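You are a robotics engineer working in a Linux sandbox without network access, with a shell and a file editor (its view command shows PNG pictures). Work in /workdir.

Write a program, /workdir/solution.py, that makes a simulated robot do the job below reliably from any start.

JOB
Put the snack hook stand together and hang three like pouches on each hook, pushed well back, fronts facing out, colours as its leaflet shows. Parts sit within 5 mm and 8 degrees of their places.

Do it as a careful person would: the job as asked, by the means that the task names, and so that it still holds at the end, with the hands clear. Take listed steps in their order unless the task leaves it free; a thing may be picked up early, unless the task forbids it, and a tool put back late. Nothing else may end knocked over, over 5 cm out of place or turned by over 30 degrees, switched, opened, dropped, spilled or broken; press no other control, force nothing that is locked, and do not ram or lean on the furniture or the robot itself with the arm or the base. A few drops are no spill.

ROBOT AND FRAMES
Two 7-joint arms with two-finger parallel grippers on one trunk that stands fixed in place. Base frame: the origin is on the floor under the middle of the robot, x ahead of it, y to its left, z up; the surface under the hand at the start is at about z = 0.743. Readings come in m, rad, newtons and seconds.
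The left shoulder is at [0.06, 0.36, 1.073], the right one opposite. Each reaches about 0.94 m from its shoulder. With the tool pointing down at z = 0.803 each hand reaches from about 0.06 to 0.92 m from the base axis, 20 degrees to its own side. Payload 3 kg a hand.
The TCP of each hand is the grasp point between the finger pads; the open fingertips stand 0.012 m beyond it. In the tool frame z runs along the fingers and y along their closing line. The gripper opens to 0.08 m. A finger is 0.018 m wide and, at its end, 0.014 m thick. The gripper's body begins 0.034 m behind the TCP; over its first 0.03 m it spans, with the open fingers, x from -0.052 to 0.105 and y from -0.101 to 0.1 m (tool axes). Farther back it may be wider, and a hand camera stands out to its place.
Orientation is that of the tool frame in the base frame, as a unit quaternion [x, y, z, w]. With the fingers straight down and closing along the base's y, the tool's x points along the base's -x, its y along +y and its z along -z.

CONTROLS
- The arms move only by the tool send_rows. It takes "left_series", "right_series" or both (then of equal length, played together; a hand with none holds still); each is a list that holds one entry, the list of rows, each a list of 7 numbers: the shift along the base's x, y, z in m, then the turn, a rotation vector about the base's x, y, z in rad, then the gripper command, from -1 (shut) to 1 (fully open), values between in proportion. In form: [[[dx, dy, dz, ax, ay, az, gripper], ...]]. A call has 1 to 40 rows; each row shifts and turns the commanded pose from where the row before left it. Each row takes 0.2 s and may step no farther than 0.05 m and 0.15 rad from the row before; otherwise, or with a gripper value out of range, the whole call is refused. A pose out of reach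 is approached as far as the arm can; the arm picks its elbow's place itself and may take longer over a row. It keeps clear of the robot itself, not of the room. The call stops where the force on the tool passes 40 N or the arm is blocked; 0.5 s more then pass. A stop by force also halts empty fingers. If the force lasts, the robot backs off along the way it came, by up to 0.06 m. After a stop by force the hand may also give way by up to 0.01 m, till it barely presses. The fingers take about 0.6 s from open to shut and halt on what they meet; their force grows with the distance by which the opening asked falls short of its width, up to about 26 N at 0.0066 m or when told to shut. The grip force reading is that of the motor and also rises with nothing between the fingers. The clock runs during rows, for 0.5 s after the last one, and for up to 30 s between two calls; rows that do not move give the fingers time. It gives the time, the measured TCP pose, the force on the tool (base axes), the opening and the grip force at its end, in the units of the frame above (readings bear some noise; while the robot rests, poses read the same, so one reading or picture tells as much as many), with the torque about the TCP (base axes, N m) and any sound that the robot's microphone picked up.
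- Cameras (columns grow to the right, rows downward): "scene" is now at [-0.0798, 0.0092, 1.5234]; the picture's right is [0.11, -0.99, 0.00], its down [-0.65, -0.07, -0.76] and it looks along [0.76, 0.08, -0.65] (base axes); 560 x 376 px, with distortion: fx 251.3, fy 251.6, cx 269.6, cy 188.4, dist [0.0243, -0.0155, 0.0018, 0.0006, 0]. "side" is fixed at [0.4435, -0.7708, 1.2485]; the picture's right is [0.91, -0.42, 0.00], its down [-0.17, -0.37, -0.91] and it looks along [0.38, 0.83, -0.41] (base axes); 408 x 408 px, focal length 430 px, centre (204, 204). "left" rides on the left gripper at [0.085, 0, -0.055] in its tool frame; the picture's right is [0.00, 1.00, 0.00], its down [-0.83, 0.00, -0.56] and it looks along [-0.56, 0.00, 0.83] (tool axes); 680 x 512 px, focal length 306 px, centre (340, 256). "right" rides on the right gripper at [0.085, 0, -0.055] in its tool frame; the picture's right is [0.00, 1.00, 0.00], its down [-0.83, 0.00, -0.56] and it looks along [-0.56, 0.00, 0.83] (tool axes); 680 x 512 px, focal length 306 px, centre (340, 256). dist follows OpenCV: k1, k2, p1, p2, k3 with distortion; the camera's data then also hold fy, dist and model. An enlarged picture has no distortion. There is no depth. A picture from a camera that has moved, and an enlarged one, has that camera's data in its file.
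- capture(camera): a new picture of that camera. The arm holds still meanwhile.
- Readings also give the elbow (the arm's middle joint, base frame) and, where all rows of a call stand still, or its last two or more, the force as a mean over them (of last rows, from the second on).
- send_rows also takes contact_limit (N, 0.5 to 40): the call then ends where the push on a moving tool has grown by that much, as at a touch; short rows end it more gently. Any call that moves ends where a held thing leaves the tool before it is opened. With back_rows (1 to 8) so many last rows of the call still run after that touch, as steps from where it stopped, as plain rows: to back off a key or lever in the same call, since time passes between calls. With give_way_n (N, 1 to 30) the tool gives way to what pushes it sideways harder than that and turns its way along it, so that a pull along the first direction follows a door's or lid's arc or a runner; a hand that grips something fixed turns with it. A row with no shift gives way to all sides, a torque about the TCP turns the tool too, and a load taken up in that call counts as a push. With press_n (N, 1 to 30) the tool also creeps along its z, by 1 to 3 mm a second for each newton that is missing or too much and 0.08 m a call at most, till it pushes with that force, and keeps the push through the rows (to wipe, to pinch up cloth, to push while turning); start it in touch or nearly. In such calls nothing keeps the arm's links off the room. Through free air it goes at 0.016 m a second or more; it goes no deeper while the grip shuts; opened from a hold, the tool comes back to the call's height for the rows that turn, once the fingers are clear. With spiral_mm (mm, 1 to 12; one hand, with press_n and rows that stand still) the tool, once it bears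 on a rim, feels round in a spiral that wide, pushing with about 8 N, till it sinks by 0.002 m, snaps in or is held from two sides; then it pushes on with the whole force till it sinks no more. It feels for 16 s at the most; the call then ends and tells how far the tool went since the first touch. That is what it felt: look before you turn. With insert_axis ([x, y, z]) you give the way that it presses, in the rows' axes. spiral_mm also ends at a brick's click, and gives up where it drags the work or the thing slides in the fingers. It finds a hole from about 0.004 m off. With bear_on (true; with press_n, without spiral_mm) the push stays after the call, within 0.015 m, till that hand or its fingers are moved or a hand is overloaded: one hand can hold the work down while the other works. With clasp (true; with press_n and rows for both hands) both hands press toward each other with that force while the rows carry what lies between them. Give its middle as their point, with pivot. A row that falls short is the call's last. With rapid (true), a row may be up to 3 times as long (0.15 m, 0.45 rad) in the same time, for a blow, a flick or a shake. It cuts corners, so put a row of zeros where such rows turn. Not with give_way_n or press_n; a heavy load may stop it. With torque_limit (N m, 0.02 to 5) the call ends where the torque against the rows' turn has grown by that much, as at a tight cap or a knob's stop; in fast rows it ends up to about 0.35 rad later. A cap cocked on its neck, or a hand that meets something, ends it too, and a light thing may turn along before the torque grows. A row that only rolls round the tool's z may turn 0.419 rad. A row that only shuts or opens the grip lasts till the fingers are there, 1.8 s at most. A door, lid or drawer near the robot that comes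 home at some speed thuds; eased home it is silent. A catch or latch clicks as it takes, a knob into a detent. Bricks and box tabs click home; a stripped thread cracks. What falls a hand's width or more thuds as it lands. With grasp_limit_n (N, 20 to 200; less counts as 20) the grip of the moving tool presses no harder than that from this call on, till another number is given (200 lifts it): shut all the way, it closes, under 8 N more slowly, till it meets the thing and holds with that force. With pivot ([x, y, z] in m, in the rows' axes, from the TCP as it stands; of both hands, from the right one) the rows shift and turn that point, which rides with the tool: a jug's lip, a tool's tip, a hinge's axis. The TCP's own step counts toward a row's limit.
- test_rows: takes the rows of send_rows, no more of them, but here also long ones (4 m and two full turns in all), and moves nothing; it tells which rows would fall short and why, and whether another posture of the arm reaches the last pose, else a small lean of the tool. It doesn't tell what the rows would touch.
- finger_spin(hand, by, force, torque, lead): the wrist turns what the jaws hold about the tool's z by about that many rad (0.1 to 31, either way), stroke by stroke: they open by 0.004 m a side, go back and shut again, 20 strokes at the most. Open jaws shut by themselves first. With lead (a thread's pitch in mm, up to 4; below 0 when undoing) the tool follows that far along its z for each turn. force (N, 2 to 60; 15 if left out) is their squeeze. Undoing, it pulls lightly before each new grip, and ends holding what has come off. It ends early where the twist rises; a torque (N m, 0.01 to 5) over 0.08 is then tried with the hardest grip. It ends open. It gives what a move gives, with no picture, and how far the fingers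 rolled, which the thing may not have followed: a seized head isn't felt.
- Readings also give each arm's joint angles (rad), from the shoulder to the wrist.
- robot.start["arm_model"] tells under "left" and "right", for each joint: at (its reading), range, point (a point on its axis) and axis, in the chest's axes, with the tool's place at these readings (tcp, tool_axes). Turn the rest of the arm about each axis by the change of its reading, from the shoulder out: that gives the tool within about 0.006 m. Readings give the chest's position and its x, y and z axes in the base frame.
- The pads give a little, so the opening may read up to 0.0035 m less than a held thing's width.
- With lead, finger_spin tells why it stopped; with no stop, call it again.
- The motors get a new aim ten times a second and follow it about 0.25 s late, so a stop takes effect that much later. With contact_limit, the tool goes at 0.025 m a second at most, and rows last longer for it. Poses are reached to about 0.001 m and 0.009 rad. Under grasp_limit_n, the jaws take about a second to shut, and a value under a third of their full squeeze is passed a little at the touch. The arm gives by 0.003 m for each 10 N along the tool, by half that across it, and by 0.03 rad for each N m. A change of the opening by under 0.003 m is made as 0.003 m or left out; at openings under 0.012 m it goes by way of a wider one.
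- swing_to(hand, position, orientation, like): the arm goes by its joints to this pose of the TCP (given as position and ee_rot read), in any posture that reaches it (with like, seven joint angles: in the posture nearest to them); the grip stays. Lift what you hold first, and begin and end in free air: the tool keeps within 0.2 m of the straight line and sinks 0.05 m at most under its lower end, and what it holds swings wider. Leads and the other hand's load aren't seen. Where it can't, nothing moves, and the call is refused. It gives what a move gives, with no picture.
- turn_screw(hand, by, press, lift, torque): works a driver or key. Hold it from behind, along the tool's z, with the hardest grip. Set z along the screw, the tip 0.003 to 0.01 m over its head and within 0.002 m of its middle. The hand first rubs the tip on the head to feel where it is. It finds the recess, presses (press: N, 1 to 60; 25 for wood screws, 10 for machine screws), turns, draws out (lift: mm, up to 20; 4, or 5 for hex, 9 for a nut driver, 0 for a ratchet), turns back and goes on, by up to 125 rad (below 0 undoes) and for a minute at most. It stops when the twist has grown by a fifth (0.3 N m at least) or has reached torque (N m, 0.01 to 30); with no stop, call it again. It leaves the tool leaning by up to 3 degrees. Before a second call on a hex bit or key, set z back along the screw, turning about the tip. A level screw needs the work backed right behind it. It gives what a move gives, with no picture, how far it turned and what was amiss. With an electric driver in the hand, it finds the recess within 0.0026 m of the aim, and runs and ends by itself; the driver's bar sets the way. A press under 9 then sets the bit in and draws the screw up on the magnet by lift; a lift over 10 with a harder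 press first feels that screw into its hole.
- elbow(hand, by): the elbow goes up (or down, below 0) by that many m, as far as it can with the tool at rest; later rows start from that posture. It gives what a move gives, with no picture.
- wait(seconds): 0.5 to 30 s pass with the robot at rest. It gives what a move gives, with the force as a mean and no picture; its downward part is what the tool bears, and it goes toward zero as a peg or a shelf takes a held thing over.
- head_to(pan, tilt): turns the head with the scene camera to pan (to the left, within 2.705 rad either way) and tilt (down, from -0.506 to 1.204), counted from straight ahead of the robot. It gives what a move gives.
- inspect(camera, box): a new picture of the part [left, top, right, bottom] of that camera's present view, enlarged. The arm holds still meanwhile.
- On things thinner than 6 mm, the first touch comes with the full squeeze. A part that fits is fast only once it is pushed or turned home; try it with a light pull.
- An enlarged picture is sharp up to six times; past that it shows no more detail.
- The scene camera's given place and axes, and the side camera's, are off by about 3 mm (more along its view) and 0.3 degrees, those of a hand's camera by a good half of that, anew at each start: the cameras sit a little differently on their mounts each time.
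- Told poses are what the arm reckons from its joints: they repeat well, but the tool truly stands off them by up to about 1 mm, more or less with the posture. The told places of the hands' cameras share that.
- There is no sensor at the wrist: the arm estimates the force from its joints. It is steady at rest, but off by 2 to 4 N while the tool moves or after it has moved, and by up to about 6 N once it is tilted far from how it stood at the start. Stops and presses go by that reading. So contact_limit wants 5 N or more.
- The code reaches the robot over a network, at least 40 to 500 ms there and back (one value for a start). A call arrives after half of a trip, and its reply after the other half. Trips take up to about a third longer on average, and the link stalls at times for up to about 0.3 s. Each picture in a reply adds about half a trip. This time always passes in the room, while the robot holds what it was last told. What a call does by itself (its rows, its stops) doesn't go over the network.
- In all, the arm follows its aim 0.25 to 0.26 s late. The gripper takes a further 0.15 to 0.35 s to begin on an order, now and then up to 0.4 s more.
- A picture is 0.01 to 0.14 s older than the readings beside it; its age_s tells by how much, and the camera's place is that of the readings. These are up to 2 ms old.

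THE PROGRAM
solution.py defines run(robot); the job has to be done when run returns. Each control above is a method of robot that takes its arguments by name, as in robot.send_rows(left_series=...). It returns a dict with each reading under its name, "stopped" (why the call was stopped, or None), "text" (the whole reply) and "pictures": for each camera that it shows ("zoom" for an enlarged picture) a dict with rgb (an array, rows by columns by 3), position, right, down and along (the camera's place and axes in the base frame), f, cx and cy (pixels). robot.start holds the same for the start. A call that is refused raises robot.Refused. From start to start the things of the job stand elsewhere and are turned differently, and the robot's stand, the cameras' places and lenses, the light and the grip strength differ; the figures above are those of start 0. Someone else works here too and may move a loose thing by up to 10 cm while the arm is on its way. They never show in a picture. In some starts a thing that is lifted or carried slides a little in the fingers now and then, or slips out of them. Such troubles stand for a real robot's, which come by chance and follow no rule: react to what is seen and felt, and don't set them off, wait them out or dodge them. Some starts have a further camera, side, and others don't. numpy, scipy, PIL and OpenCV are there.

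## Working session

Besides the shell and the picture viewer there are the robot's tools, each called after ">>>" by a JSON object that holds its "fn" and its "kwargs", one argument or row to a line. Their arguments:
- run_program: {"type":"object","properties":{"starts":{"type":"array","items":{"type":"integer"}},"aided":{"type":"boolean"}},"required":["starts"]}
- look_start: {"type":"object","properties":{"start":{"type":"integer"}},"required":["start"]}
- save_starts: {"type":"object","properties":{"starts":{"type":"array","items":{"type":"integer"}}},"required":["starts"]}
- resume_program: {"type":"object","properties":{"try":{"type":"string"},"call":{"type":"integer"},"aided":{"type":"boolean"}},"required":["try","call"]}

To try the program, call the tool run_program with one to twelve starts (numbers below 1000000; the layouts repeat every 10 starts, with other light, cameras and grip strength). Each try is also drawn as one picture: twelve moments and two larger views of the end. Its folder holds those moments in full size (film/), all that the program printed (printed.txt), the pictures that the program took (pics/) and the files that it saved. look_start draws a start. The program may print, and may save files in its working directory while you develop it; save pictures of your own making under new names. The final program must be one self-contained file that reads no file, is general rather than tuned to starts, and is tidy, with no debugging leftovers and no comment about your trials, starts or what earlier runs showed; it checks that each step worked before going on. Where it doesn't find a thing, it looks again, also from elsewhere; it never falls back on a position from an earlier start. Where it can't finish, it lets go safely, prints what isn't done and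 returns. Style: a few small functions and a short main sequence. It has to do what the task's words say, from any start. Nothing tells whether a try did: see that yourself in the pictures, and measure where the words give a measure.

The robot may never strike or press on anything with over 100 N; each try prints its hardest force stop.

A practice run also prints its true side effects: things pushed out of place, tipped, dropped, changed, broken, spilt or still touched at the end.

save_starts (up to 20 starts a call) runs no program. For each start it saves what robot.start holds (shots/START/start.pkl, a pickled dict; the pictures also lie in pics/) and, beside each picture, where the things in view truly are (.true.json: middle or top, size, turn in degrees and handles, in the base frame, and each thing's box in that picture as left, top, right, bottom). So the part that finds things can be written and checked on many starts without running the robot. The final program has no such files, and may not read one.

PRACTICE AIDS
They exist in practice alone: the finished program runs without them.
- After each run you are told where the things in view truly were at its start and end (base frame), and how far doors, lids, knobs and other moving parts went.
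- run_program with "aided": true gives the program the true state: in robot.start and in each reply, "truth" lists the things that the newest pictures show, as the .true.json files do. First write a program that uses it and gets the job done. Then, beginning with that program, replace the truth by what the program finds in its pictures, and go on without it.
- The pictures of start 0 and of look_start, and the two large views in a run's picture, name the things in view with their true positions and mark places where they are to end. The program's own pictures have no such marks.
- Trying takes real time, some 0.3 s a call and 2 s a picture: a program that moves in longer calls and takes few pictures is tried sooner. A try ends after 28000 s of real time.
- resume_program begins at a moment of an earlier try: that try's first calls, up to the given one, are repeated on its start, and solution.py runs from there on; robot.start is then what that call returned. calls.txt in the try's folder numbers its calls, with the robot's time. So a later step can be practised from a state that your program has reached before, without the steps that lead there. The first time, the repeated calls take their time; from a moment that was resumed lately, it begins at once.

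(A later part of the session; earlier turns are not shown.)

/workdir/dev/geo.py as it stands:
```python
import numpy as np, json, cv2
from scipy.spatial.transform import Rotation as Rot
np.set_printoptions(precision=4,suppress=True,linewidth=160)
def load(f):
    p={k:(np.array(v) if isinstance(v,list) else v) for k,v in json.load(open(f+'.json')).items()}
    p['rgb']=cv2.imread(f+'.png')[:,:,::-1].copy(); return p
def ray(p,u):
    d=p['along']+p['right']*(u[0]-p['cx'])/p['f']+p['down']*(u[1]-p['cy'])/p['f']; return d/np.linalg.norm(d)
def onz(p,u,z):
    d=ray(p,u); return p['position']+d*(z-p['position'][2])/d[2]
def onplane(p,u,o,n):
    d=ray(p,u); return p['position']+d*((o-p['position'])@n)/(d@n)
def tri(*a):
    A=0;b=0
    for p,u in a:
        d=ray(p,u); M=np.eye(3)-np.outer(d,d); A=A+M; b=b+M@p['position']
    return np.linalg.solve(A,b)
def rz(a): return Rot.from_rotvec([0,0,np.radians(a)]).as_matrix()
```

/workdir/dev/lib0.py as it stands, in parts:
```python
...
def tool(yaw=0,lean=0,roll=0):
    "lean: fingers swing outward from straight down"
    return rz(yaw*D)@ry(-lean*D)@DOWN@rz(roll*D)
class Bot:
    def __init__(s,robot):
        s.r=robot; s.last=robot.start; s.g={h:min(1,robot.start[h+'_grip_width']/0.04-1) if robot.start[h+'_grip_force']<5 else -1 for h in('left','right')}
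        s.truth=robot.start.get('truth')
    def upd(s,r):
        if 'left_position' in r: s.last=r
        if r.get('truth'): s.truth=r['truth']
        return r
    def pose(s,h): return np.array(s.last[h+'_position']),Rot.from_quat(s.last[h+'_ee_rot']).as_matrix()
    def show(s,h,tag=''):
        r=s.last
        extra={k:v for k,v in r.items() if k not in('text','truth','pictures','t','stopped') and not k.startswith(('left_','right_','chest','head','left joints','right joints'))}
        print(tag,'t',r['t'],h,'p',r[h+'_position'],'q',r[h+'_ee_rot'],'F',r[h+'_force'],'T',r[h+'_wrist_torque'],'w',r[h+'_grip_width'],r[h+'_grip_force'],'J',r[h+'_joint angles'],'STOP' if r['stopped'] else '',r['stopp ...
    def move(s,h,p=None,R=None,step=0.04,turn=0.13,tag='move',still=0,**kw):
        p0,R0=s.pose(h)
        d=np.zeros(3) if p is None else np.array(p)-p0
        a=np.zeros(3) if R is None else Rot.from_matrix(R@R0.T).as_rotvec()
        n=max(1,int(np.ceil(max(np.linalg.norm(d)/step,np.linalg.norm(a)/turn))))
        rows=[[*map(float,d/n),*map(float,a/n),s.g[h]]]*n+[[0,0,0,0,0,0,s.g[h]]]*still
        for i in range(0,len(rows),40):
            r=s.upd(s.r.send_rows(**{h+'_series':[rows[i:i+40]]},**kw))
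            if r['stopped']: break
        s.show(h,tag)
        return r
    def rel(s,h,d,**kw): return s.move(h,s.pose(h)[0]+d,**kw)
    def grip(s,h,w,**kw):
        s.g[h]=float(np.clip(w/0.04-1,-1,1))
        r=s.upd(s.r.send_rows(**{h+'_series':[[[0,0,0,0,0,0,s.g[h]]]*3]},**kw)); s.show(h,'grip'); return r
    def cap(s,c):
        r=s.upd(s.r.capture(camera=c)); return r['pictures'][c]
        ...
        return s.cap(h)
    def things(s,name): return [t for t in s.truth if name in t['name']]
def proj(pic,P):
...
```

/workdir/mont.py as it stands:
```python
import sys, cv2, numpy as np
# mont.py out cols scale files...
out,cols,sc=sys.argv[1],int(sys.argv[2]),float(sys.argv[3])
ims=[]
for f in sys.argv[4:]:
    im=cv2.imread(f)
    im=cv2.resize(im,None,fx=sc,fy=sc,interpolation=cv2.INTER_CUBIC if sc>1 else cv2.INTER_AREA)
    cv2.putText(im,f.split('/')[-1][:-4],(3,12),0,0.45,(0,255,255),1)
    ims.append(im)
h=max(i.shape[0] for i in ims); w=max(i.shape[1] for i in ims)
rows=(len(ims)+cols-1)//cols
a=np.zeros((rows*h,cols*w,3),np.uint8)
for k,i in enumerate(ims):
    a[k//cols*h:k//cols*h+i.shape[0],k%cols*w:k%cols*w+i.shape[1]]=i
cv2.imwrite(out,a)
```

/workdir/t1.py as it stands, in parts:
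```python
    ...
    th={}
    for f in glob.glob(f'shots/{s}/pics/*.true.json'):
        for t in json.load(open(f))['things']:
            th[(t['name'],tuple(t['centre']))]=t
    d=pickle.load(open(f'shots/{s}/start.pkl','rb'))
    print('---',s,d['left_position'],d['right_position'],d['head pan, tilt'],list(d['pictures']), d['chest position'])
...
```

```bash
cd /workdir; head -36 runs/004_start3/printed.txt | cut -c1-220; ls runs/004_start3/pics/*.png | tr '\n' ' '; python3 mont.py v/a.png 3 0.8 $(ls runs/004_start3/pics/*.png | sed -n '5p;15,30p' | head -7 | grep -v right)
```

```text
move t 2.7 left p [0.6499, 0.1505, 0.9007] q [0.0, 1.0, 0.0, 0.001] F [-0.8, 0.4, -0.5] T [-0.09, -0.05, 0.02] w 0.08 0.1 J [0.173, 0.449, 0.18, 1.922, -0.11, 0.778, 0.414]   
0 t 4.2 left p [0.6499, 0.1505, 0.9007] q [0.0, 1.0, 0.0, 0.001] F [-0.7, 0.4, -0.4] T [-0.09, -0.05, 0.02] w 0.08 0.1 J [0.173, 0.449, 0.18, 1.922, -0.11, 0.778, 0.414]   
0 t 5.0 left p [0.6499, 0.1504, 0.9007] q [0.0, 1.0, 0.0, 0.001] F [-0.9, 0.2, -0.4] T [-0.07, -0.07, 0.02] w 0.08 0.0 J [0.173, 0.449, 0.18, 1.922, -0.11, 0.778, 0.414]   
0.0005 t 5.8 left p [0.6499, 0.1505, 0.9007] q [0.0, 1.0, 0.0, 0.001] F [-0.9, 0.2, -0.4] T [-0.07, -0.06, 0.03] w 0.08 0.0 J [0.173, 0.449, 0.18, 1.922, -0.11, 0.778, 0.414]   
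0.0005 t 6.6 left p [0.651, 0.151, 0.9006] q [0.0, 1.0, 0.0, 0.001] F [-0.9, 0.2, -0.6] T [-0.17, -0.05, 0.07] w 0.08 0.0 J [0.173, 0.45, 0.178, 1.918, -0.11, 0.78, 0.412]   
0.0005 t 7.5 left p [0.6513, 0.1514, 0.9006] q [0.0, 1.0, 0.0, 0.001] F [-0.8, -0.4, 0.1] T [0.03, -0.08, 0.04] w 0.08 0.0 J [0.171, 0.452, 0.178, 1.916, -0.11, 0.782, 0.41]   
0.0005 t 8.3 left p [0.6522, 0.1524, 0.9008] q [0.0, 1.0, 0.0, 0.001] F [-0.2, -0.2, 0.5] T [0.03, 0.03, 0.1] w 0.08 0.2 J [0.171, 0.452, 0.178, 1.916, -0.11, 0.782, 0.408]   
0 t 9.0 left p [0.6522, 0.1523, 0.9008] q [0.0, 1.0, 0.0, 0.001] F [-0.3, -0.2, 0.2] T [0.03, 0.03, 0.1] w 0.08 0.1 J [0.171, 0.452, 0.178, 1.916, -0.11, 0.782, 0.408]   
-0.001 t 9.8 left p [0.6514, 0.1511, 0.9008] q [0.0, 1.0, 0.0, 0.001] F [0.5, 0.4, 0.2] T [0.01, 0.17, 0.09] w 0.08 0.1 J [0.173, 0.45, 0.178, 1.918, -0.11, 0.78, 0.412]   
-0.001 t 10.6 left p [0.6498, 0.1498, 0.9008] q [0.0, 1.0, 0.0, 0.001] F [1.2, 1.0, -0.1] T [-0.02, 0.36, 0.06] w 0.08 0.0 J [0.175, 0.449, 0.18, 1.922, -0.11, 0.778, 0.414]   
0 t 11.3 left p [0.6498, 0.1499, 0.9007] q [0.0, 1.0, 0.0, 0.001] F [1.1, 1.1, 0.0] T [-0.04, 0.35, 0.07] w 0.08 0.1 J [0.173, 0.449, 0.18, 1.922, -0.11, 0.778, 0.414]   
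0.03 t 12.3 left p [0.6801, 0.1805, 0.9146] q [0.0, 1.0, 0.0, 0.0] F [-0.8, -0.9, -0.8] T [0.07, -0.15, 0.03] w 0.08 0.0 J [0.131, 0.476, 0.166, 1.833, -0.101, 0.84, 0.346]   
0 t 13.1 left p [0.6797, 0.1798, 0.9149] q [0.0, 1.0, 0.0, 0.001] F [-0.9, -1.1, -0.7] T [0.07, -0.13, 0.05] w 0.08 0.1 J [0.133, 0.475, 0.166, 1.834, -0.101, 0.84, 0.347]   
-0.03 t 13.8 left p [0.65, 0.1508, 0.9004] q [-0.001, 1.0, 0.001, 0.002] F [0.5, 0.6, -1.1] T [-0.09, 0.12, 0.21] w 0.08 0.1 J [0.176, 0.447, 0.176, 1.923, -0.112, 0.777, 0.417]   
0 t 14.6 left p [0.6499, 0.1499, 0.9004] q [0.0, 1.0, 0.0, 0.001] F [0.5, 0.5, -0.6] T [-0.09, 0.08, 0.14] w 0.08 0.0 J [0.175, 0.449, 0.178, 1.922, -0.11, 0.778, 0.414]   
grip t 16.2 left p [0.6499, 0.15, 0.9005] q [0.0, 1.0, 0.0, 0.001] F [0.6, 0.4, -0.5] T [-0.09, 0.08, 0.14] w 0.05 0.0 J [0.175, 0.449, 0.176, 1.922, -0.11, 0.778, 0.414]   
move t 17.9 left p [0.8307, 0.2793, 0.8199] q [-0.07, 0.989, 0.009, 0.127] F [-0.4, 0.2, 1.1] T [-0.06, 0.04, 0.1] w 0.05 0.0 J [0.082, 0.92, 0.037, 1.395, -0.162, 0.585, 0.365]   
move t 19.7 left p [0.8453, 0.2819, 0.7624] q [-0.07, 0.989, 0.01, 0.131] F [0.5, -1.2, 0.3] T [-0.03, 0.36, 0.2] w 0.05 0.0 J [0.086, 1.087, 0.026, 1.248, -0.162, 0.555, 0.361]   
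grip t 21.6 left p [0.8451, 0.282, 0.7621] q [-0.068, 0.989, 0.009, 0.131] F [1.0, -0.9, 0.1] T [-0.08, 0.36, 0.09] w 0.0229 21.7 J [0.084, 1.087, 0.028, 1.25, -0.162, 0.555, 0.358]   
move t 23.2 left p [0.8276, 0.2841, 0.7607] q [-0.077, 0.988, 0.011, 0.132] F [9.0, 1.9, -0.5] T [0.26, 0.32, 0.79] w 0.0233 21.6 J [0.093, 1.028, 0.012, 1.368, -0.164, 0.494, 0.389]   
[{'name': 'hook stand base', 'centre': [0.807, 0.142, 0.756], 'size': [0.3, 0.15, 0.038], 'yaw': -79.0, 'tilt': 0, 'foot_top_z': [0.737, 0.775]}]
move t 24.9 left p [0.8071, 0.2842, 0.76] q [-0.075, 0.988, 0.011, 0.132] F [7.8, 2.3, -1.0] T [-0.05, 0.18, 0.52] w 0.0239 21.7 J [0.096, 0.969, 0.007, 1.489, -0.171, 0.435, 0.398]   
[{'name': 'hook stand base', 'centre': [0.798, 0.142, 0.756], 'size': [0.3, 0.15, 0.038], 'yaw': -76.0, 'tilt': 0, 'foot_top_z': [0.737, 0.775]}]
move t 26.6 left p [0.7869, 0.2836, 0.7602] q [-0.072, 0.989, 0.01, 0.131] F [6.9, 1.8, -1.7] T [0.29, 0.29, 0.32] w 0.0237 22.1 J [0.103, 0.916, 0.002, 1.593, -0.178, 0.38, 0.405]   
[{'name': 'hook stand base', 'centre': [0.791, 0.143, 0.756], 'size': [0.3, 0.15, 0.038], 'yaw': -73.0, 'tilt': 0, 'foot_top_z': [0.737, 0.775]}]
move t 28.3 left p [0.7662, 0.2831, 0.762] q [-0.069, 0.989, 0.01, 0.131] F [1.4, 0.3, -0.1] T [-0.14, 0.24, 0.05] w 0.0 15.9 J [0.11, 0.862, -0.005, 1.696, -0.187, 0.333, 0.414] STOP stopped in row 5 (left hand): the he
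[{'name': 'hook stand base', 'centre': [0.787, 0.141, 0.756], 'size': [0.3, 0.15, 0.038], 'yaw': -72.0, 'tilt': 0, 'foot_top_z': [0.737, 0.775]}]
move t 30.0 left p [0.7461, 0.2829, 0.7623] q [-0.068, 0.989, 0.009, 0.131] F [1.6, 0.4, 0.6] T [0.16, 0.42, 0.15] w 0.0 15.1 J [0.12, 0.817, -0.014, 1.787, -0.192, 0.286, 0.426]   
[{'name': 'hook stand base', 'centre': [0.787, 0.141, 0.756], 'size': [0.3, 0.15, 0.038], 'yaw': -72.0, 'tilt': 0, 'foot_top_z': [0.737, 0.775]}]
move t 31.7 left p [0.7262, 0.2827, 0.7621] q [-0.068, 0.989, 0.009, 0.131] F [2.0, -0.3, -0.1] T [0.01, 0.36, 0.19] w 0.0 16.0 J [0.133, 0.777, -0.026, 1.873, -0.199, 0.241, 0.44]   
[{'name': 'hook stand base', 'centre': [0.787, 0.141, 0.756], 'size': [0.3, 0.15, 0.038], 'yaw': -72.0, 'tilt': 0, 'foot_top_z': [0.737, 0.775]}]
wait t 33.4 left p [0.7259, 0.2828, 0.7619] q [-0.068, 0.989, 0.009, 0.131] F [1.7, -0.5, -0.6] T [0.02, 0.38, 0.19] w 0.0 15.6 J [0.133, 0.777, -0.026, 1.873, -0.199, 0.241, 0.44]   
move t 34.7 left p [0.726, 0.283, 0.7716] q [-0.068, 0.989, 0.009, 0.131] F [0.9, -0.5, -1.7] T [0.12, 0.24, -0.15] w 0.0 16.8 J [0.131, 0.754, -0.024, 1.883, -0.197, 0.255, 0.436]   
wait t 36.3 left p [0.7261, 0.283, 0.7717] q [-0.068, 0.989, 0.009, 0.131] F [1.0, -0.4, -1.5] T [0.1, 0.25, -0.16] w 0.0 15.7 J [0.131, 0.754, -0.024, 1.883, -0.197, 0.255, 0.436]   
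[{'name': 'hook stand base', 'centre': [0.787, 0.141, 0.756], 'size': [0.3, 0.15, 0.038], 'yaw': -72.0, 'tilt': 0, 'foot_top_z': [0.737, 0.775]}]
move t 37.8 left p [0.7258, 0.2827, 0.7624] q [-0.068, 0.989, 0.009, 0.131] F [1.1, -0.5, 1.5] T [-0.02, 0.47, 0.16] w 0.0 15.7 J [0.133, 0.777, -0.026, 1.873, -0.197, 0.243, 0.44]   
runs/004_start3/pics/000_left.png runs/004_start3/pics/000_right.png runs/004_start3/pics/000_scene.png runs/004_start3/pics/000_side.png runs/004_start3/pics/022_left.png runs/004_start3/pics/026_scene.png runs/004_start3/pics/028_scene.png runs/004_start3/pics/030_scene.png runs/004_start3/pics/032_scene.png runs/004_start3/pics/034_scene.png runs/004_start3/pics/036_scene.png runs/004_start3/pics/040_scene.png runs/004_start3/pics/044_scene.png runs/004_start3/pics/050_scene.png runs/004_start3/pics/054_right.png runs/004_start3/pics/055_zoom.png runs/004_start3/pics/056_zoom.png runs/004_start3/pics/060_right.png runs/004_start3/pics/061_zoom.png runs/004_start3/pics/062_zoom.png 
```

View /workdir/v/a.png

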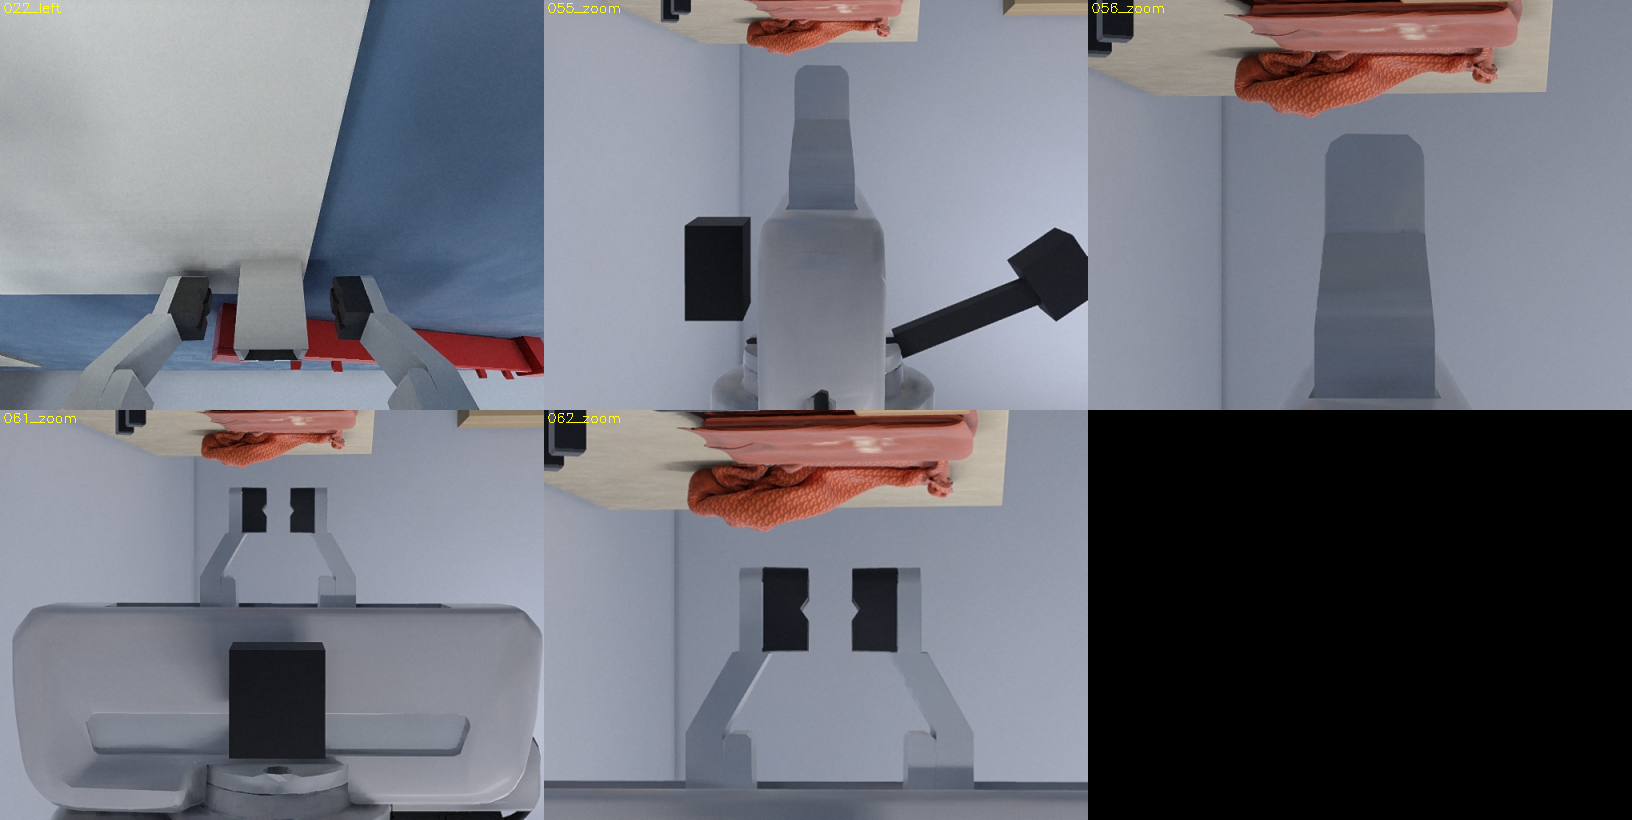

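```bash
cd /workdir; cat > t3.py <<'E'
import sys,pickle,glob; sys.path.insert(0,'dev')
from geo import *
def proj(p,P):
    d=P-p['position']; z=d@p['along']; x=d@p['right']/z; y=d@p['down']/z
    if 'dist' in p:
        k1,k2,p1,p2,k3=p['dist']; r=x*x+y*y; s=1+k1*r+k2*r*r+k3*r**3
        x,y=x*s+2*p1*x*y+p2*(r+2*x*x),y*s+p1*(r+2*y*y)+2*p2*x*y
    return np.stack([x*p['f']+p['cx'],y*p.get('fy',p['f'])+p['cy']],-1)
out=[]
for s in range(10):
    d=pickle.load(open(f'shots/{s}/start.pkl','rb'))
    T=[t for f in glob.glob(f'shots/{s}/pics/*.true.json') for t in json.load(open(f))['things']]
    z=[t for t in T if 'base' in t['name']][0]['foot_top_z'][0]
    res=0.0025
    X,Y=np.meshgrid(np.arange(1.15,0.42,-res),np.arange(0.75,-0.6,-res),indexing='ij')
    p=d['pictures']['scene']; u=proj(p,np.stack([X,Y,X*0+z],-1)).astype(np.float32)-.5
    im=cv2.remap(p['rgb'],u[...,0],u[...,1],cv2.INTER_CUBIC)
    px=lambda q:(int((0.75-q[1])/res),int((1.15-q[0])/res))
    for t in T:
        R=rz(t['yaw']); c=np.array(t['centre']); h=np.array(t['size'])/2
        cv2.polylines(im,[np.array([px(c+R@(h*[a,b,0])) for a,b in[(1,1),(1,-1),(-1,-1),(-1,1)]])],True,(255,0,255))
    for y in(.36,-.36): cv2.circle(im,px((.06,y)),int(.79/res),(0,255,0))
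    cv2.putText(im,str(s),(5,20),0,.7,(255,255,0),2)
    out.append(im)
out+= [out[0]*0]*2
cv2.imwrite('v/a.png',np.vstack([np.hstack(out[i:i+3]) for i in range(0,12,3)])[:,:,::-1])
E
python3 t3.py
```

```text
(no output)
```

View /workdir/v/a.png

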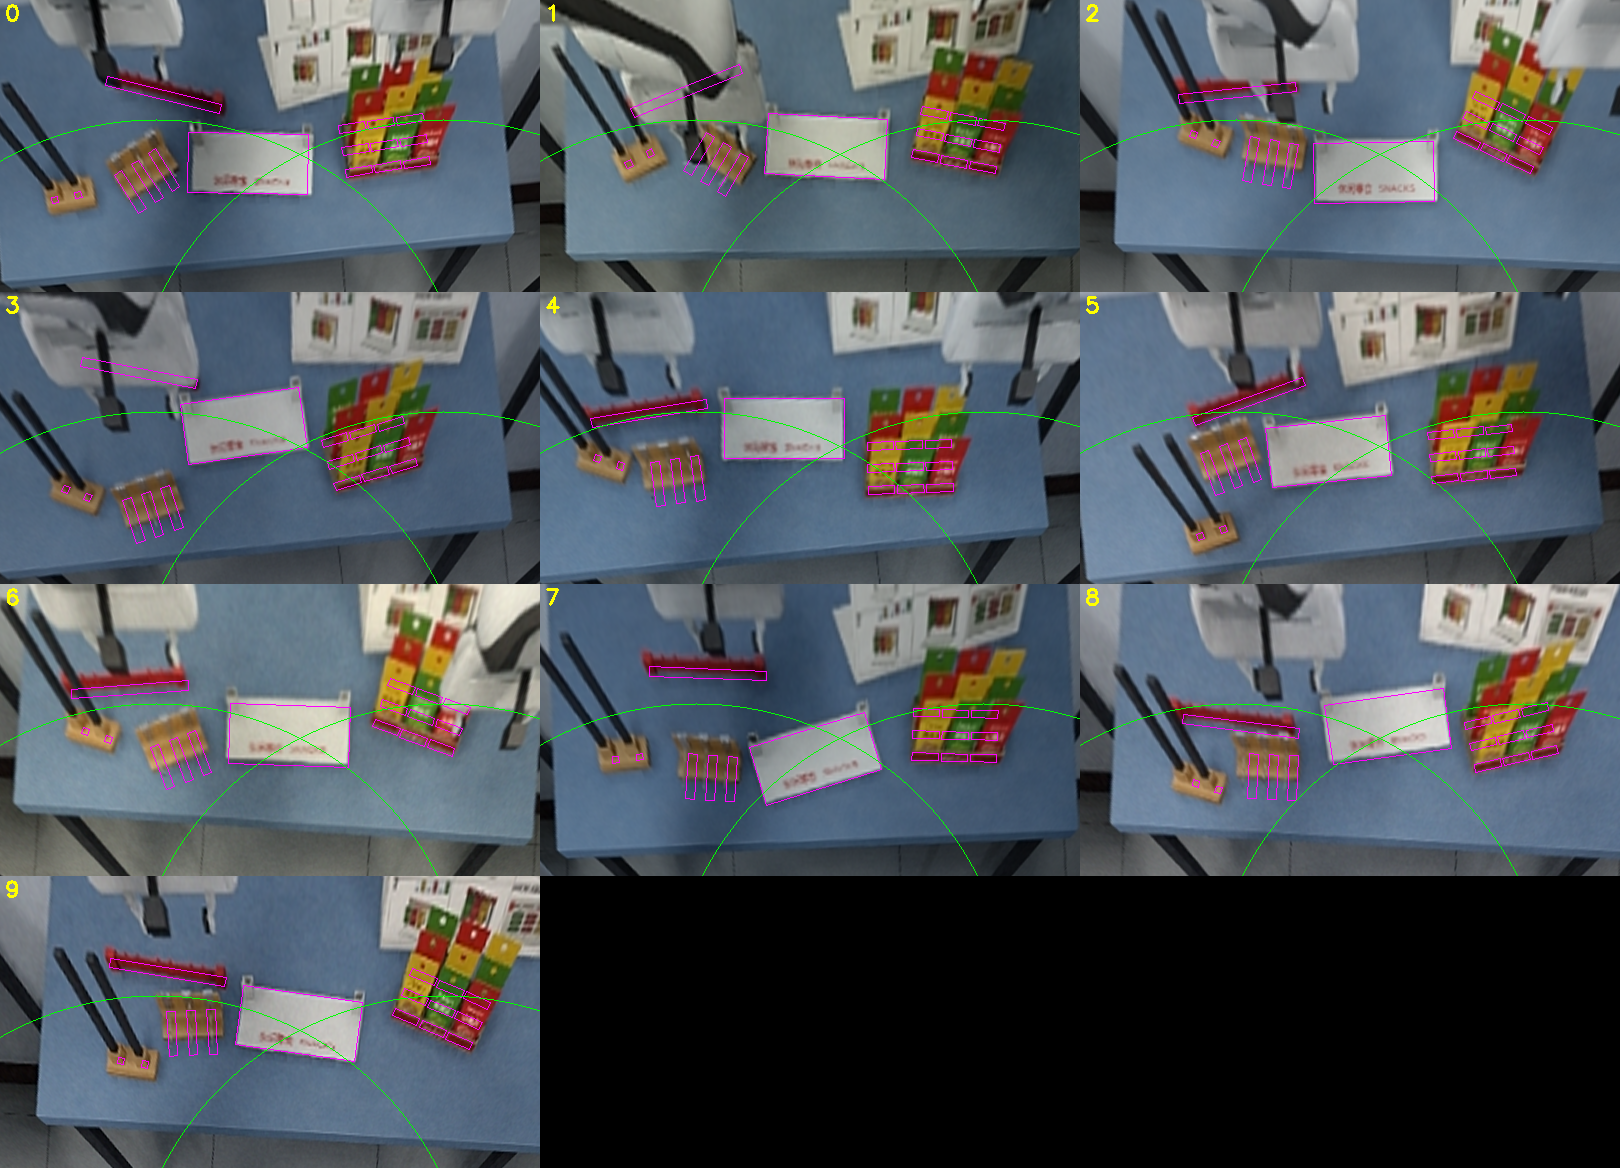

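```bash
cd /workdir; python3 - <<'E'
s=open('dev/lib0.py').read()
s=s.replace("""        p0,R0=s.pose(h)
        d=np""","""        p0,R0=s.cmd[h]
        d=np""").replace("""        s.show(h,tag)
        return r""","""        s.cmd[h]=(p0+d,Rot.from_rotvec(a).as_matrix()@R0)
        if r['stopped'] or 'out of reach' in r['text']: s.cmd[h]=s.pose(h)
        s.show(h,tag)
        return r
    def sync(s,h): s.cmd[h]=s.pose(h)
    def raw(s,h,rows,tag='raw',**kw):
        r=s.upd(s.r.send_rows(**{h+'_series':[[[*map(float,x),s.g[h]] for x in rows]]},**kw)); s.show(h,tag); return r
    def weigh(s,h): s.upd(s.r.wait(seconds=0.6)); s.show(h,'wait')""").replace("s.move(h,s.pose(h)[0]+d","s.move(h,s.cmd[h][0]+d").replace("""        s.truth=robot.start.get('truth')
""","""        s.truth=robot.start.get('truth'); s.cmd={h:s.pose(h) for h in('left','right')}
""").replace("def things(s,name): return","def tt(s,name,cam='scene'):\n        s.cap(cam); T=s.things(name); print('   TRUTH',[(t['name'],t['centre'],t['yaw'],t['tilt'],t['foot_top_z']) for t in T]); return T\n    def things(s,name): return")
open('dev/lib0.py','w').write(s)
E
cat > dev/e3.py <<'E'
def run(robot):
    b=Bot(robot)
    T=list(b.truth)
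    g=lambda n:[t for t in T if n in t['name']]
    base=g('base')[0]; y=base['yaw']+90
    Rb=rz(y*D); c=np.array(base['centre']); z0=base['foot_top_z'][0]; c[2]=z0
    h='left'
    b.move(h,[0.65,0.15,1.0],tool(-90))
    R=tool(y,30,180)
    P=c+Rb@[0.075+0.010,0,0.0165]
    b.move(h,P+[-0.02,0,0.1],R)
    b.move(h,P+[0,0,0.02],R)
    b.move(h,P,R,step=0.005,contact_limit=6)
    b.cap(h)
    for i in range(4):
        b.rel(h,Rb@[-0.05,-0.01,0],step=0.008); b.tt('base',h)
    b.rel(h,Rb@[0.01,0,0]);b.rel(h,[0,0,0.1])
    bar=g('bar')[0]; y=bar['yaw']+90; Rr=rz(y*D); c=np.array(bar['centre']); c[2]=z0
    R=tool(y,38,180)
    P=c+Rr@[0.010,-0.08,0.024]
    b.move(h,P+[-0.02,0,0.06],R)
    b.move(h,P+[0,0,0.025],R)
    b.move(h,P,R,step=0.005,contact_limit=6)
    b.cap(h)
    b.rel(h,Rr@[-0.03,0,0],step=0.005); bar=b.tt('bar',h)[0]
    b.rel(h,Rr@[0.008,0,0]);b.rel(h,[0,0,0.04])
    y=bar['yaw']+90; Rr=rz(y*D); c=np.array(bar['centre']); c[2]=z0
    R=tool(y,38,180)
    P=c+Rr@[0.010,0,0.024]
    b.move(h,P+[0,0,0.025],R)
    b.move(h,P,R,step=0.005,contact_limit=6)
    b.rel(h,Rr@[-0.03,0,0],step=0.005); bar=b.tt('bar',h)[0]
    b.rel(h,Rr@[0.008,0,0]);b.rel(h,[0,0,0.04])
    y=bar['yaw']+90; Rr=rz(y*D); c=np.array(bar['centre']); c[2]=z0
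    R=tool(y,30,180)
    P=c+Rr@[0.0,0,0.027+0.014]
    b.grip(h,0.055)
    b.move(h,P+[0,0,0.02],R)
    b.move(h,P,R,step=0.005,contact_limit=6)
    b.grip(h,0); b.weigh(h); b.tt('bar',h)
    b.rel(h,[0,0,0.02],step=0.005); b.weigh(h); b.tt('bar',h)
    b.move(h,[0.80,0.36,P[2]+0.02],tool(0,30,180),step=0.02); b.tt('bar',h)
    b.rel(h,[0,0,-0.02],step=0.005); b.weigh(h); b.grip(h,0.055); b.rel(h,[0,0,0.05]); b.tt('bar',h)
E
cat dev/lib0.py dev/e3.py > solution.py
```

```text
(no output)
```

>>> {"fn": "run_program", "kwargs": {
  "starts": [3],
  "aided": true
}}

```text
start 3: the program ran to its end; ended at 54 s after 45 calls; force stops 0; side effects: none; picture: runs/005_start3/film.png
truly, at the start (base frame, m): hook stand base middle [0.815, 0.141, 0.756], turned -82.0 degrees; square upright middle [0.657, 0.585, 0.849], turned -111.0 degrees; square upright middle [0.636, 0.53, 0.849], turned -111.0 degrees; cross bar middle [0.947, 0.402, 0.753], turned -101.0 degrees; display hook middle [0.579, 0.415, 0.77], turned -72.0 degrees; pea snack pouch middle [0.694, -0.189, 0.798], turned -73.0 degrees; pea snack pouch middle [0.768, -0.243, 0.798], turned -73.0 degrees; pea snack pouch middle [0.779, -0.087, 0.798], turned -73.0 degrees; display hook middle [0.594, 0.368, 0.77], turned -72.0 degrees; haw sweet pouch middle [0.715, -0.259, 0.798], turned -73.0 degrees; haw sweet pouch middle [0.726, -0.103, 0.798], turned -73.0 degrees; haw sweet pouch middle [0.8, -0.157, 0.798], turned -73.0 degrees; display hook middle [0.61, 0.32, 0.77], turned -72.0 degrees; peanut snack pouch middle [0.673, -0.119, 0.798], turned -73.0 degrees; peanut snack pouch middle [0.747, -0.173, 0.798], turned -73.0 degrees; peanut snack pouch middle [0.82,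 -0.227, 0.798], turned -73.0 degrees
truly, at the end (base frame, m): hook stand base middle [0.728, 0.114, 0.756], turned -82.0 degrees; square upright middle [0.657, 0.585, 0.849], turned -111.0 degrees; square upright middle [0.636, 0.53, 0.849], turned -111.0 degrees; cross bar middle [0.945, 0.402, 0.753], turned -102.0 degrees; display hook middle [0.579, 0.415, 0.77], turned -72.0 degrees; pea snack pouch middle [0.694, -0.189, 0.798], turned -73.0 degrees; pea snack pouch middle [0.768, -0.243, 0.798], turned -73.0 degrees; pea snack pouch middle [0.779, -0.087, 0.798], turned -73.0 degrees; display hook middle [0.594, 0.368, 0.77], turned -72.0 degrees; haw sweet pouch middle [0.715, -0.259, 0.798], turned -73.0 degrees; haw sweet pouch middle [0.726, -0.103, 0.798], turned -73.0 degrees; haw sweet pouch middle [0.8, -0.157, 0.798], turned -73.0 degrees; display hook middle [0.61, 0.32, 0.77], turned -72.0 degrees; peanut snack pouch middle [0.673, -0.119, 0.798], turned -73.0 degrees; peanut snack pouch middle [0.747, -0.173, 0.798], turned -73.0 degrees; peanut snack pouch middle [0.82, -0.227, 0.798], turned -73.0 degrees
88, 0.536, 1.023, -0.574, 0.321, -3.231]   
move t 38.6 left p [0.9423, 0.4014, 0.7985] q [0.96, -0.1, 0.259, 0.024] F [1.8, -0.1, -0.2] T [-0.06, 0.35, 0.0] w 0.055 0.0 J [-0.209, 1.539, 0.52, 0.476, -0.436, 0.675, -3.389]   
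move t 40.0 left p [0.9403, 0.4021, 0.7876] q [0.96, -0.099, 0.259, 0.024] F [0.7, 0.0, -0.1] T [-0.17, 0.22, 0.17] w 0.055 0.1 J [-0.154, 1.508, 0.29, 0.517, -0.152, 0.627, -3.456]   {'left hand out of reach, approached as far as the arm can': 'row 4 (row 4: the arm is stretched; short by 0.005 m and 0.0 rad)'}
grip t 42.0 left p [0.9403, 0.4021, 0.7878] q [0.96, -0.1, 0.259, 0.024] F [0.7, 0.1, -0.2] T [-0.19, 0.22, 0.15] w 0.0 17.7 J [-0.154, 1.508, 0.29, 0.517, -0.154, 0.627, -3.454]   
wait t 43.2 left p [0.9403, 0.4021, 0.7878] q [0.96, -0.1, 0.259, 0.024] F [0.6, 0.0, -0.3] T [-0.17, 0.22, 0.16] w 0.0 17.9 J [-0.154, 1.508, 0.29, 0.517, -0.154, 0.627, -3.454]   
   TRUTH [('cross bar', [0.945, 0.402, 0.753], -102.0, 0, [0.737, 0.769])]
move t 44.9 left p [0.9402, 0.4021, 0.8069] q [0.961, -0.1, 0.258, 0.024] F [0.9, -0.8, -1.0] T [-0.1, 0.36, 0.0] w 0.0 17.7 J [-0.18, 1.398, 0.291, 0.675, -0.166, 0.583, -3.435]   
wait t 46.0 left p [0.9403, 0.4021, 0.8074] q [0.96, -0.1, 0.259, 0.024] F [0.9, -0.7, -1.1] T [-0.09, 0.38, -0.01] w 0.0 16.7 J [-0.18, 1.398, 0.291, 0.675, -0.166, 0.583, -3.435]   
   TRUTH [('cross bar', [0.945, 0.402, 0.753], -102.0, 0, [0.737, 0.769])]
move t 48.3 left p [0.8001, 0.3609, 0.7977] q [0.965, -0.001, 0.262, 0.002] F [3.3, -0.7, 0.7] T [0.24, 0.44, 0.15] w 0.0 17.2 J [-0.063, 0.853, 0.038, 1.747, -0.216, 0.012, -2.972]   
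   TRUTH [('cross bar', [0.945, 0.402, 0.753], -102.0, 0, [0.737, 0.769])]
move t 50.0 left p [0.8006, 0.3597, 0.7782] q [0.965, -0.002, 0.261, 0.002] F [2.1, -0.5, 0.3] T [0.07, 0.39, 0.35] w 0.0 17.4 J [-0.054, 0.901, 0.031, 1.721, -0.223, -0.007, -2.964]   
wait t 51.2 left p [0.8006, 0.3598, 0.7783] q [0.965, -0.002, 0.261, 0.002] F [2.1, -0.5, 0.2] T [0.07, 0.38, 0.35] w 0.0 17.5 J [-0.054, 0.901, 0.031, 1.721, -0.223, -0.007, -2.964]   
grip t 53.0 left p [0.8006, 0.3597, 0.7783] q [0.965, -0.002, 0.261, 0.002] F [1.9, -0.6, 0.1] T [0.08, 0.35, 0.37] w 0.055 0.0 J [-0.054, 0.901, 0.031, 1.721, -0.223, -0.007, -2.964]   
move t 53.9 left p [0.8002, 0.36, 0.8277] q [0.965, -0.001, 0.261, 0.002] F [1.5, 0.4, -0.4] T [-0.29, 0.24, 0.08] w 0.055 0.0 J [-0.061, 0.784, 0.045, 1.778, -0.169, 0.052, -3.014]   
   TRUTH [('cross bar', [0.945, 0.402, 0.753], -102.0, 0, [0.737, 0.769])]
```

```bash
cd /workdir; r=$(ls -d runs/* | tail -1); cat $r/printed.txt | sed 's/ J \[[^]]*\]//; s/ q \[[^]]*\]//' | cut -c1-250
```

```text
move t 3.3 left p [0.6503, 0.1493, 1.0004] F [0.1, 1.0, 0.3] T [-0.23, 0.31, 0.06] w 0.08 0.0   
move t 6.2 left p [0.8792, 0.1517, 0.8545] F [-0.7, 0.2, 0.0] T [-0.31, 0.1, 0.01] w 0.08 0.2   
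move t 7.4 left p [0.9, 0.1518, 0.7747] F [-0.6, -0.3, -0.2] T [-0.02, 0.11, 0.02] w 0.08 0.0   
move t 9.0 left p [0.8994, 0.1524, 0.7545] F [-0.1, -0.3, 0.3] T [0.13, 0.39, 0.16] w 0.08 0.0   
move t 11.1 left p [0.8546, 0.1381, 0.7577] F [11.1, 3.2, 2.4] T [0.04, 0.17, -0.25] w 0.08 0.1   
   TRUTH [('hook stand base', [0.776, 0.13, 0.756], -82.0, 0, [0.737, 0.775])]
move t 13.2 left p [0.8086, 0.1233, 0.7591] F [14.3, 4.4, 3.5] T [0.19, 0.18, -0.2] w 0.08 0.1   
   TRUTH [('hook stand base', [0.731, 0.115, 0.756], -82.0, 0, [0.737, 0.775])]
move t 15.3 left p [0.7589, 0.1038, 0.7607] F [8.3, 1.7, 6.9] T [-0.09, 0.42, 0.12] w 0.08 0.1   
   TRUTH [('hook stand base', [0.729, 0.114, 0.756], -82.0, 0, [0.737, 0.775])]
move t 17.4 left p [0.7104, 0.0865, 0.7605] F [7.9, 2.1, 10.2] T [0.41, 0.4, 0.01] w 0.08 0.1   
   TRUTH [('hook stand base', [0.727, 0.114, 0.756], -82.0, 0, [0.737, 0.775])]
move t 18.3 left p [0.7138, 0.0847, 0.7606] F [-6.2, -3.8, 10.5] T [0.24, 0.46, 0.42] w 0.0796 0.1   
move t 19.4 left p [0.7162, 0.0866, 0.8534] F [0.9, 0.0, -1.2] T [-0.14, 0.24, 0.01] w 0.08 0.1   
move t 21.8 left p [0.9211, 0.3223, 0.8212] F [0.5, 0.0, -0.4] T [-0.2, 0.24, -0.01] w 0.08 0.0   
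move t 22.9 left p [0.9408, 0.3201, 0.7856] F [0.2, -0.3, -0.2] T [-0.11, 0.21, 0.22] w 0.08 0.1   
move t 24.4 left p [0.9414, 0.3211, 0.7806] F [0.9, -1.4, -0.3] T [-0.11, 0.23, 0.12] w 0.08 0.1 STOP stopped in row 4 (left hand): the force on the tool changed by as much as was asked; the commanded pose now lies on the row's line, as far along as 
move t 27.0 left p [0.9117, 0.3261, 0.7808] F [2.5, -0.1, -2.5] T [-0.11, 0.23, -0.04] w 0.08 0.1   
   TRUTH [('cross bar', [0.945, 0.403, 0.753], -102.0, 0, [0.737, 0.769])]
move t 28.7 left p [0.9199, 0.3257, 0.7807] F [-0.4, -0.3, -1.3] T [-0.13, 0.1, 0.01] w 0.08 0.0   
move t 29.6 left p [0.9197, 0.3255, 0.8188] F [0.1, -0.3, -0.3] T [0.01, 0.19, 0.07] w 0.08 0.1   
move t 31.0 left p [0.951, 0.3936, 0.7893] F [-0.4, -0.2, -0.4] T [-0.06, 0.18, -0.05] w 0.08 0.1   {'left hand out of reach, approached as far as the arm can': 'row 3 (row 3: the arm is stretched; short by 0.009 m and 0.0 rad)'}
move t 32.0 left p [0.95, 0.3956, 0.7841] F [0.0, -0.4, -0.8] T [-0.12, 0.19, -0.04] w 0.08 0.1   {'left hand out of reach, approached as far as the arm can': 'row 2 (row 2: the arm is stretched; short by 0.005 m and 0.0 rad)'}
move t 34.0 left p [0.9204, 0.402, 0.7841] F [1.7, -0.6, -0.9] T [0.05, 0.28, -0.07] w 0.08 0.0   
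   TRUTH [('cross bar', [0.945, 0.402, 0.753], -102.0, 0, [0.737, 0.769])]
move t 34.8 left p [0.9275, 0.4001, 0.7843] F [0.4, 1.0, 0.3] T [-0.25, 0.26, -0.16] w 0.08 0.1   
move t 35.8 left p [0.9276, 0.4003, 0.8237] F [0.6, -0.1, -1.7] T [-0.16, -0.02, -0.14] w 0.08 0.0   
grip t 37.4 left p [0.9277, 0.4003, 0.8242] F [0.5, -0.3, -1.5] T [-0.15, 0.0, -0.13] w 0.055 0.0   
move t 38.6 left p [0.9423, 0.4014, 0.7985] F [1.8, -0.1, -0.2] T [-0.06, 0.35, 0.0] w 0.055 0.0   
move t 40.0 left p [0.9403, 0.4021, 0.7876] F [0.7, 0.0, -0.1] T [-0.17, 0.22, 0.17] w 0.055 0.1   {'left hand out of reach, approached as far as the arm can': 'row 4 (row 4: the arm is stretched; short by 0.005 m and 0.0 rad)'}
grip t 42.0 left p [0.9403, 0.4021, 0.7878] F [0.7, 0.1, -0.2] T [-0.19, 0.22, 0.15] w 0.0 17.7   
wait t 43.2 left p [0.9403, 0.4021, 0.7878] F [0.6, 0.0, -0.3] T [-0.17, 0.22, 0.16] w 0.0 17.9   
   TRUTH [('cross bar', [0.945, 0.402, 0.753], -102.0, 0, [0.737, 0.769])]
move t 44.9 left p [0.9402, 0.4021, 0.8069] F [0.9, -0.8, -1.0] T [-0.1, 0.36, 0.0] w 0.0 17.7   
wait t 46.0 left p [0.9403, 0.4021, 0.8074] F [0.9, -0.7, -1.1] T [-0.09, 0.38, -0.01] w 0.0 16.7   
   TRUTH [('cross bar', [0.945, 0.402, 0.753], -102.0, 0, [0.737, 0.769])]
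move t 48.3 left p [0.8001, 0.3609, 0.7977] F [3.3, -0.7, 0.7] T [0.24, 0.44, 0.15] w 0.0 17.2   
   TRUTH [('cross bar', [0.945, 0.402, 0.753], -102.0, 0, [0.737, 0.769])]
move t 50.0 left p [0.8006, 0.3597, 0.7782] F [2.1, -0.5, 0.3] T [0.07, 0.39, 0.35] w 0.0 17.4   
wait t 51.2 left p [0.8006, 0.3598, 0.7783] F [2.1, -0.5, 0.2] T [0.07, 0.38, 0.35] w 0.0 17.5   
grip t 53.0 left p [0.8006, 0.3597, 0.7783] F [1.9, -0.6, 0.1] T [0.08, 0.35, 0.37] w 0.055 0.0   
move t 53.9 left p [0.8002, 0.36, 0.8277] F [1.5, 0.4, -0.4] T [-0.29, 0.24, 0.08] w 0.055 0.0   
   TRUTH [('cross bar', [0.945, 0.402, 0.753], -102.0, 0, [0.737, 0.769])]
```

```bash
cd /workdir; grep STOP runs/005_start3/printed.txt | sed 's/.*STOP//'; grep STOP runs/004_start3/printed.txt | sed 's/.*STOP//'; cat > pr.sh <<'E'
#!/bin/bash
r=${1:-$(ls -d runs/* | tail -1)}; cat $r/printed.txt | sed 's/ J \[[^]]*\]//; s/ q \[[^]]*\]//' | cut -c1-${2:-300}
E
chmod +x pr.sh; cat >> dev/lib0.py <<'E'
def pad():
    for i in range(42): print(' '*80)
E
cat > dev/e4.py <<'E'
def frame(t):
    c=np.array(t['centre']); c[2]=t['foot_top_z'][0]; return c,t['yaw']+90,rz((t['yaw']+90)*D)
def run(robot):
    b=Bot(robot)
    T=list(b.truth)
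    g=lambda n:[t for t in T if n in t['name']]
    c,y,Rb=frame(g('base')[0]); z0=c[2]
    h='left'
    b.move(h,[0.65,0.15,1.0],tool(-90))
    R=tool(y,35,180)
    P=c+Rb@[0.075+0.010,0.0,0.0155]
    h='right'
    b.move('left',[0.5,0.4,1.1],tool(0))
    b.move(h,[0.6,-0.25,1.05],tool(90))
    b.move(h,P+[-0.04,0,0.2],tool(150,0))
    b.move(h,P+[-0.02,0,0.1],R)
    b.move(h,P+[0,0,0.02],R)
    b.move(h,P,R,step=0.005,contact_limit=6)
    b.rel(h,Rb@[-0.015,0,0],step=0.008)
    b.rel(h,Rb@[-0.01,0,-0.003],step=0.008)
    for i in range(3):
        b.rel(h,Rb@[-0.05,0.012,0],step=0.008); t=b.tt('base',h)[0]
    b.rel(h,Rb@[0.015,0,0.004]);b.rel(h,[0,0,0.25])
    b.move(h,[0.5,-0.4,1.05],tool(90))
    pad()
E
cat dev/lib0.py dev/e4.py > solution.py
```

```text
 stopped in row 4 (left hand): the force on the tool changed by as much as was asked; the commanded pose now lies on the row's line, as far along as the tool got {'stopped in row 4 (left hand)': "the force on the tool changed by as much as was asked; the commanded pose now lies on the row's line, as far along as the tool got"}
 stopped in row 5 (left hand): the held thing left the tool; the commanded pose is now the measured one {'stopped in row 5 (left hand)': 'the held thing left the tool; the commanded pose is now the measured one'}
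```

>>> {"fn": "run_program", "kwargs": {
  "starts": [8],
  "aided": true
}}

```text
start 8: the program ran to its end; ended at 39 s after 18 calls; force stops 0; side effects: none; picture: runs/006_start8/film.png
truly, at the start (base frame, m): hook stand base middle [0.793, -0.021, 0.763], turned -82.0 degrees; square upright middle [0.651, 0.46, 0.856], turned -106.0 degrees; square upright middle [0.635, 0.403, 0.856], turned -106.0 degrees; cross bar middle [0.794, 0.347, 0.76], turned -97.0 degrees; display hook middle [0.669, 0.317, 0.778], turned -93.0 degrees; pea snack pouch middle [0.712, -0.341, 0.805], turned -77.0 degrees; pea snack pouch middle [0.782, -0.4, 0.805], turned -77.0 degrees; pea snack pouch middle [0.803, -0.245, 0.805], turned -77.0 degrees; display hook middle [0.667, 0.267, 0.778], turned -93.0 degrees; haw sweet pouch middle [0.729, -0.412, 0.805], turned -77.0 degrees; haw sweet pouch middle [0.75, -0.258, 0.805], turned -77.0 degrees; haw sweet pouch middle [0.819, -0.316, 0.805], turned -77.0 degrees; display hook middle [0.665, 0.217, 0.778], turned -93.0 degrees; peanut snack pouch middle [0.696, -0.27, 0.805], turned -77.0 degrees; peanut snack pouch middle [0.766, -0.329, 0.805], turned -77.0 degrees; peanut snack pouch middle [0.836, -0.388, 0.805], turned -77.0 degrees
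truly, at the end (base frame, m): hook stand base middle [0.793, -0.021, 0.763], turned -82.0 degrees; square upright middle [0.651, 0.46, 0.856], turned -106.0 degrees; square upright middle [0.635, 0.403, 0.856], turned -106.0 degrees; cross bar middle [0.794, 0.347, 0.76], turned -97.0 degrees; display hook middle [0.669, 0.317, 0.778], turned -93.0 degrees; pea snack pouch middle [0.712, -0.341, 0.805], turned -77.0 degrees; pea snack pouch middle [0.782, -0.4, 0.805], turned -77.0 degrees; pea snack pouch middle [0.803, -0.245, 0.805], turned -77.0 degrees; display hook middle [0.667, 0.267, 0.778], turned -93.0 degrees; haw sweet pouch middle [0.729, -0.412, 0.805], turned -77.0 degrees; haw sweet pouch middle [0.75, -0.258, 0.805], turned -77.0 degrees; haw sweet pouch middle [0.819, -0.316, 0.805], turned -77.0 degrees; display hook middle [0.665, 0.217, 0.778], turned -93.0 degrees; peanut snack pouch middle [0.696, -0.27, 0.805], turned -77.0 degrees; peanut snack pouch middle [0.766, -0.329, 0.805], turned -77.0 degrees; peanut snack pouch middle [0.836, -0.388, 0.805], turned -77.0 degrees
```

```bash
cd /workdir; ./pr.sh | grep -v '^ *$'
```

```text
move t 3.3 left p [0.6503, 0.1494, 1.0004] F [-0.8, -0.3, -0.5] T [-0.09, -0.03, -0.05] w 0.08 0.1   
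move t 6.8 left p [0.5006, 0.3986, 1.101] F [0.8, -1.1, -1.3] T [0.06, 0.09, -0.07] w 0.08 0.0   
move t 11.2 right p [0.5995, -0.251, 1.0502] F [-1.4, -0.5, 0.8] T [0.02, -0.25, 0.06] w 0.08 0.0   
move t 14.3 right p [0.7969, -0.0508, 0.9738] F [0.2, 1.0, -0.6] T [-0.13, -0.21, 0.03] w 0.08 0.0   {'right hand out of reach, approached as far as the arm can': 'row 8 (row 8: the arm is stretched; short by 0.02 m and 0.052 rad)'}
move t 17.5 right p [0.8563, -0.0087, 0.859] F [-2.0, 3.4, 2.2] T [-0.48, -0.14, -0.11] w 0.08 0.0   
move t 19.1 right p [0.8747, -0.0085, 0.788] F [1.2, 1.6, 0.6] T [-0.36, -0.1, -0.05] w 0.08 0.1   {'right hand out of reach, approached as far as the arm can': 'row 3 (row 3: the arm is stretched; short by 0.008 m and 0.0 rad)'}
move t 20.7 right p [0.8738, -0.0107, 0.7795] F [1.3, 1.5, 0.1] T [-0.35, 0.12, 0.1] w 0.08 0.0   {'right hand out of reach, approached as far as the arm can': 'row 3 (row 3: the arm is stretched; short by 0.006 m and 0.0 rad)'}
move t 22.0 right p [0.8584, -0.012, 0.7784] F [0.8, 1.2, -0.7] T [-0.15, -0.23, 0.05] w 0.08 0.1   
move t 23.3 right p [0.8481, -0.0139, 0.7758] F [-0.8, 0.5, -0.7] T [-0.08, -0.17, 0.09] w 0.08 0.1   
move t 25.6 right p [0.7973, -0.0089, 0.7766] F [-0.7, 0.7, 2.2] T [-0.22, 0.03, 0.02] w 0.08 0.0   
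   TRUTH [('hook stand base', [0.793, -0.021, 0.763], -82.0, 0, [0.744, 0.782])]
move t 28.4 right p [0.7464, -0.0047, 0.7757] F [-0.6, 0.9, 0.5] T [-0.2, -0.01, 0.11] w 0.08 0.1   
   TRUTH [('hook stand base', [0.793, -0.021, 0.763], -82.0, 0, [0.744, 0.782])]
move t 31.2 right p [0.6955, 0.0004, 0.7763] F [-0.5, 2.2, -0.7] T [-0.23, -0.3, -0.11] w 0.08 0.1   
   TRUTH [('hook stand base', [0.793, -0.021, 0.763], -82.0, 0, [0.744, 0.782])]
move t 33.0 right p [0.71, 0.0028, 0.7801] F [-0.9, 1.9, 1.6] T [-0.39, -0.06, 0.09] w 0.08 0.1   
move t 35.3 right p [0.7096, 0.0036, 1.0294] F [0.1, 2.5, -1.3] T [-0.41, -0.3, -0.14] w 0.08 0.0   
move t 38.9 right p [0.5002, -0.3994, 1.0497] F [0.7, 0.3, 0.4] T [0.05, -0.04, 0.15] w 0.08 0.1   
```

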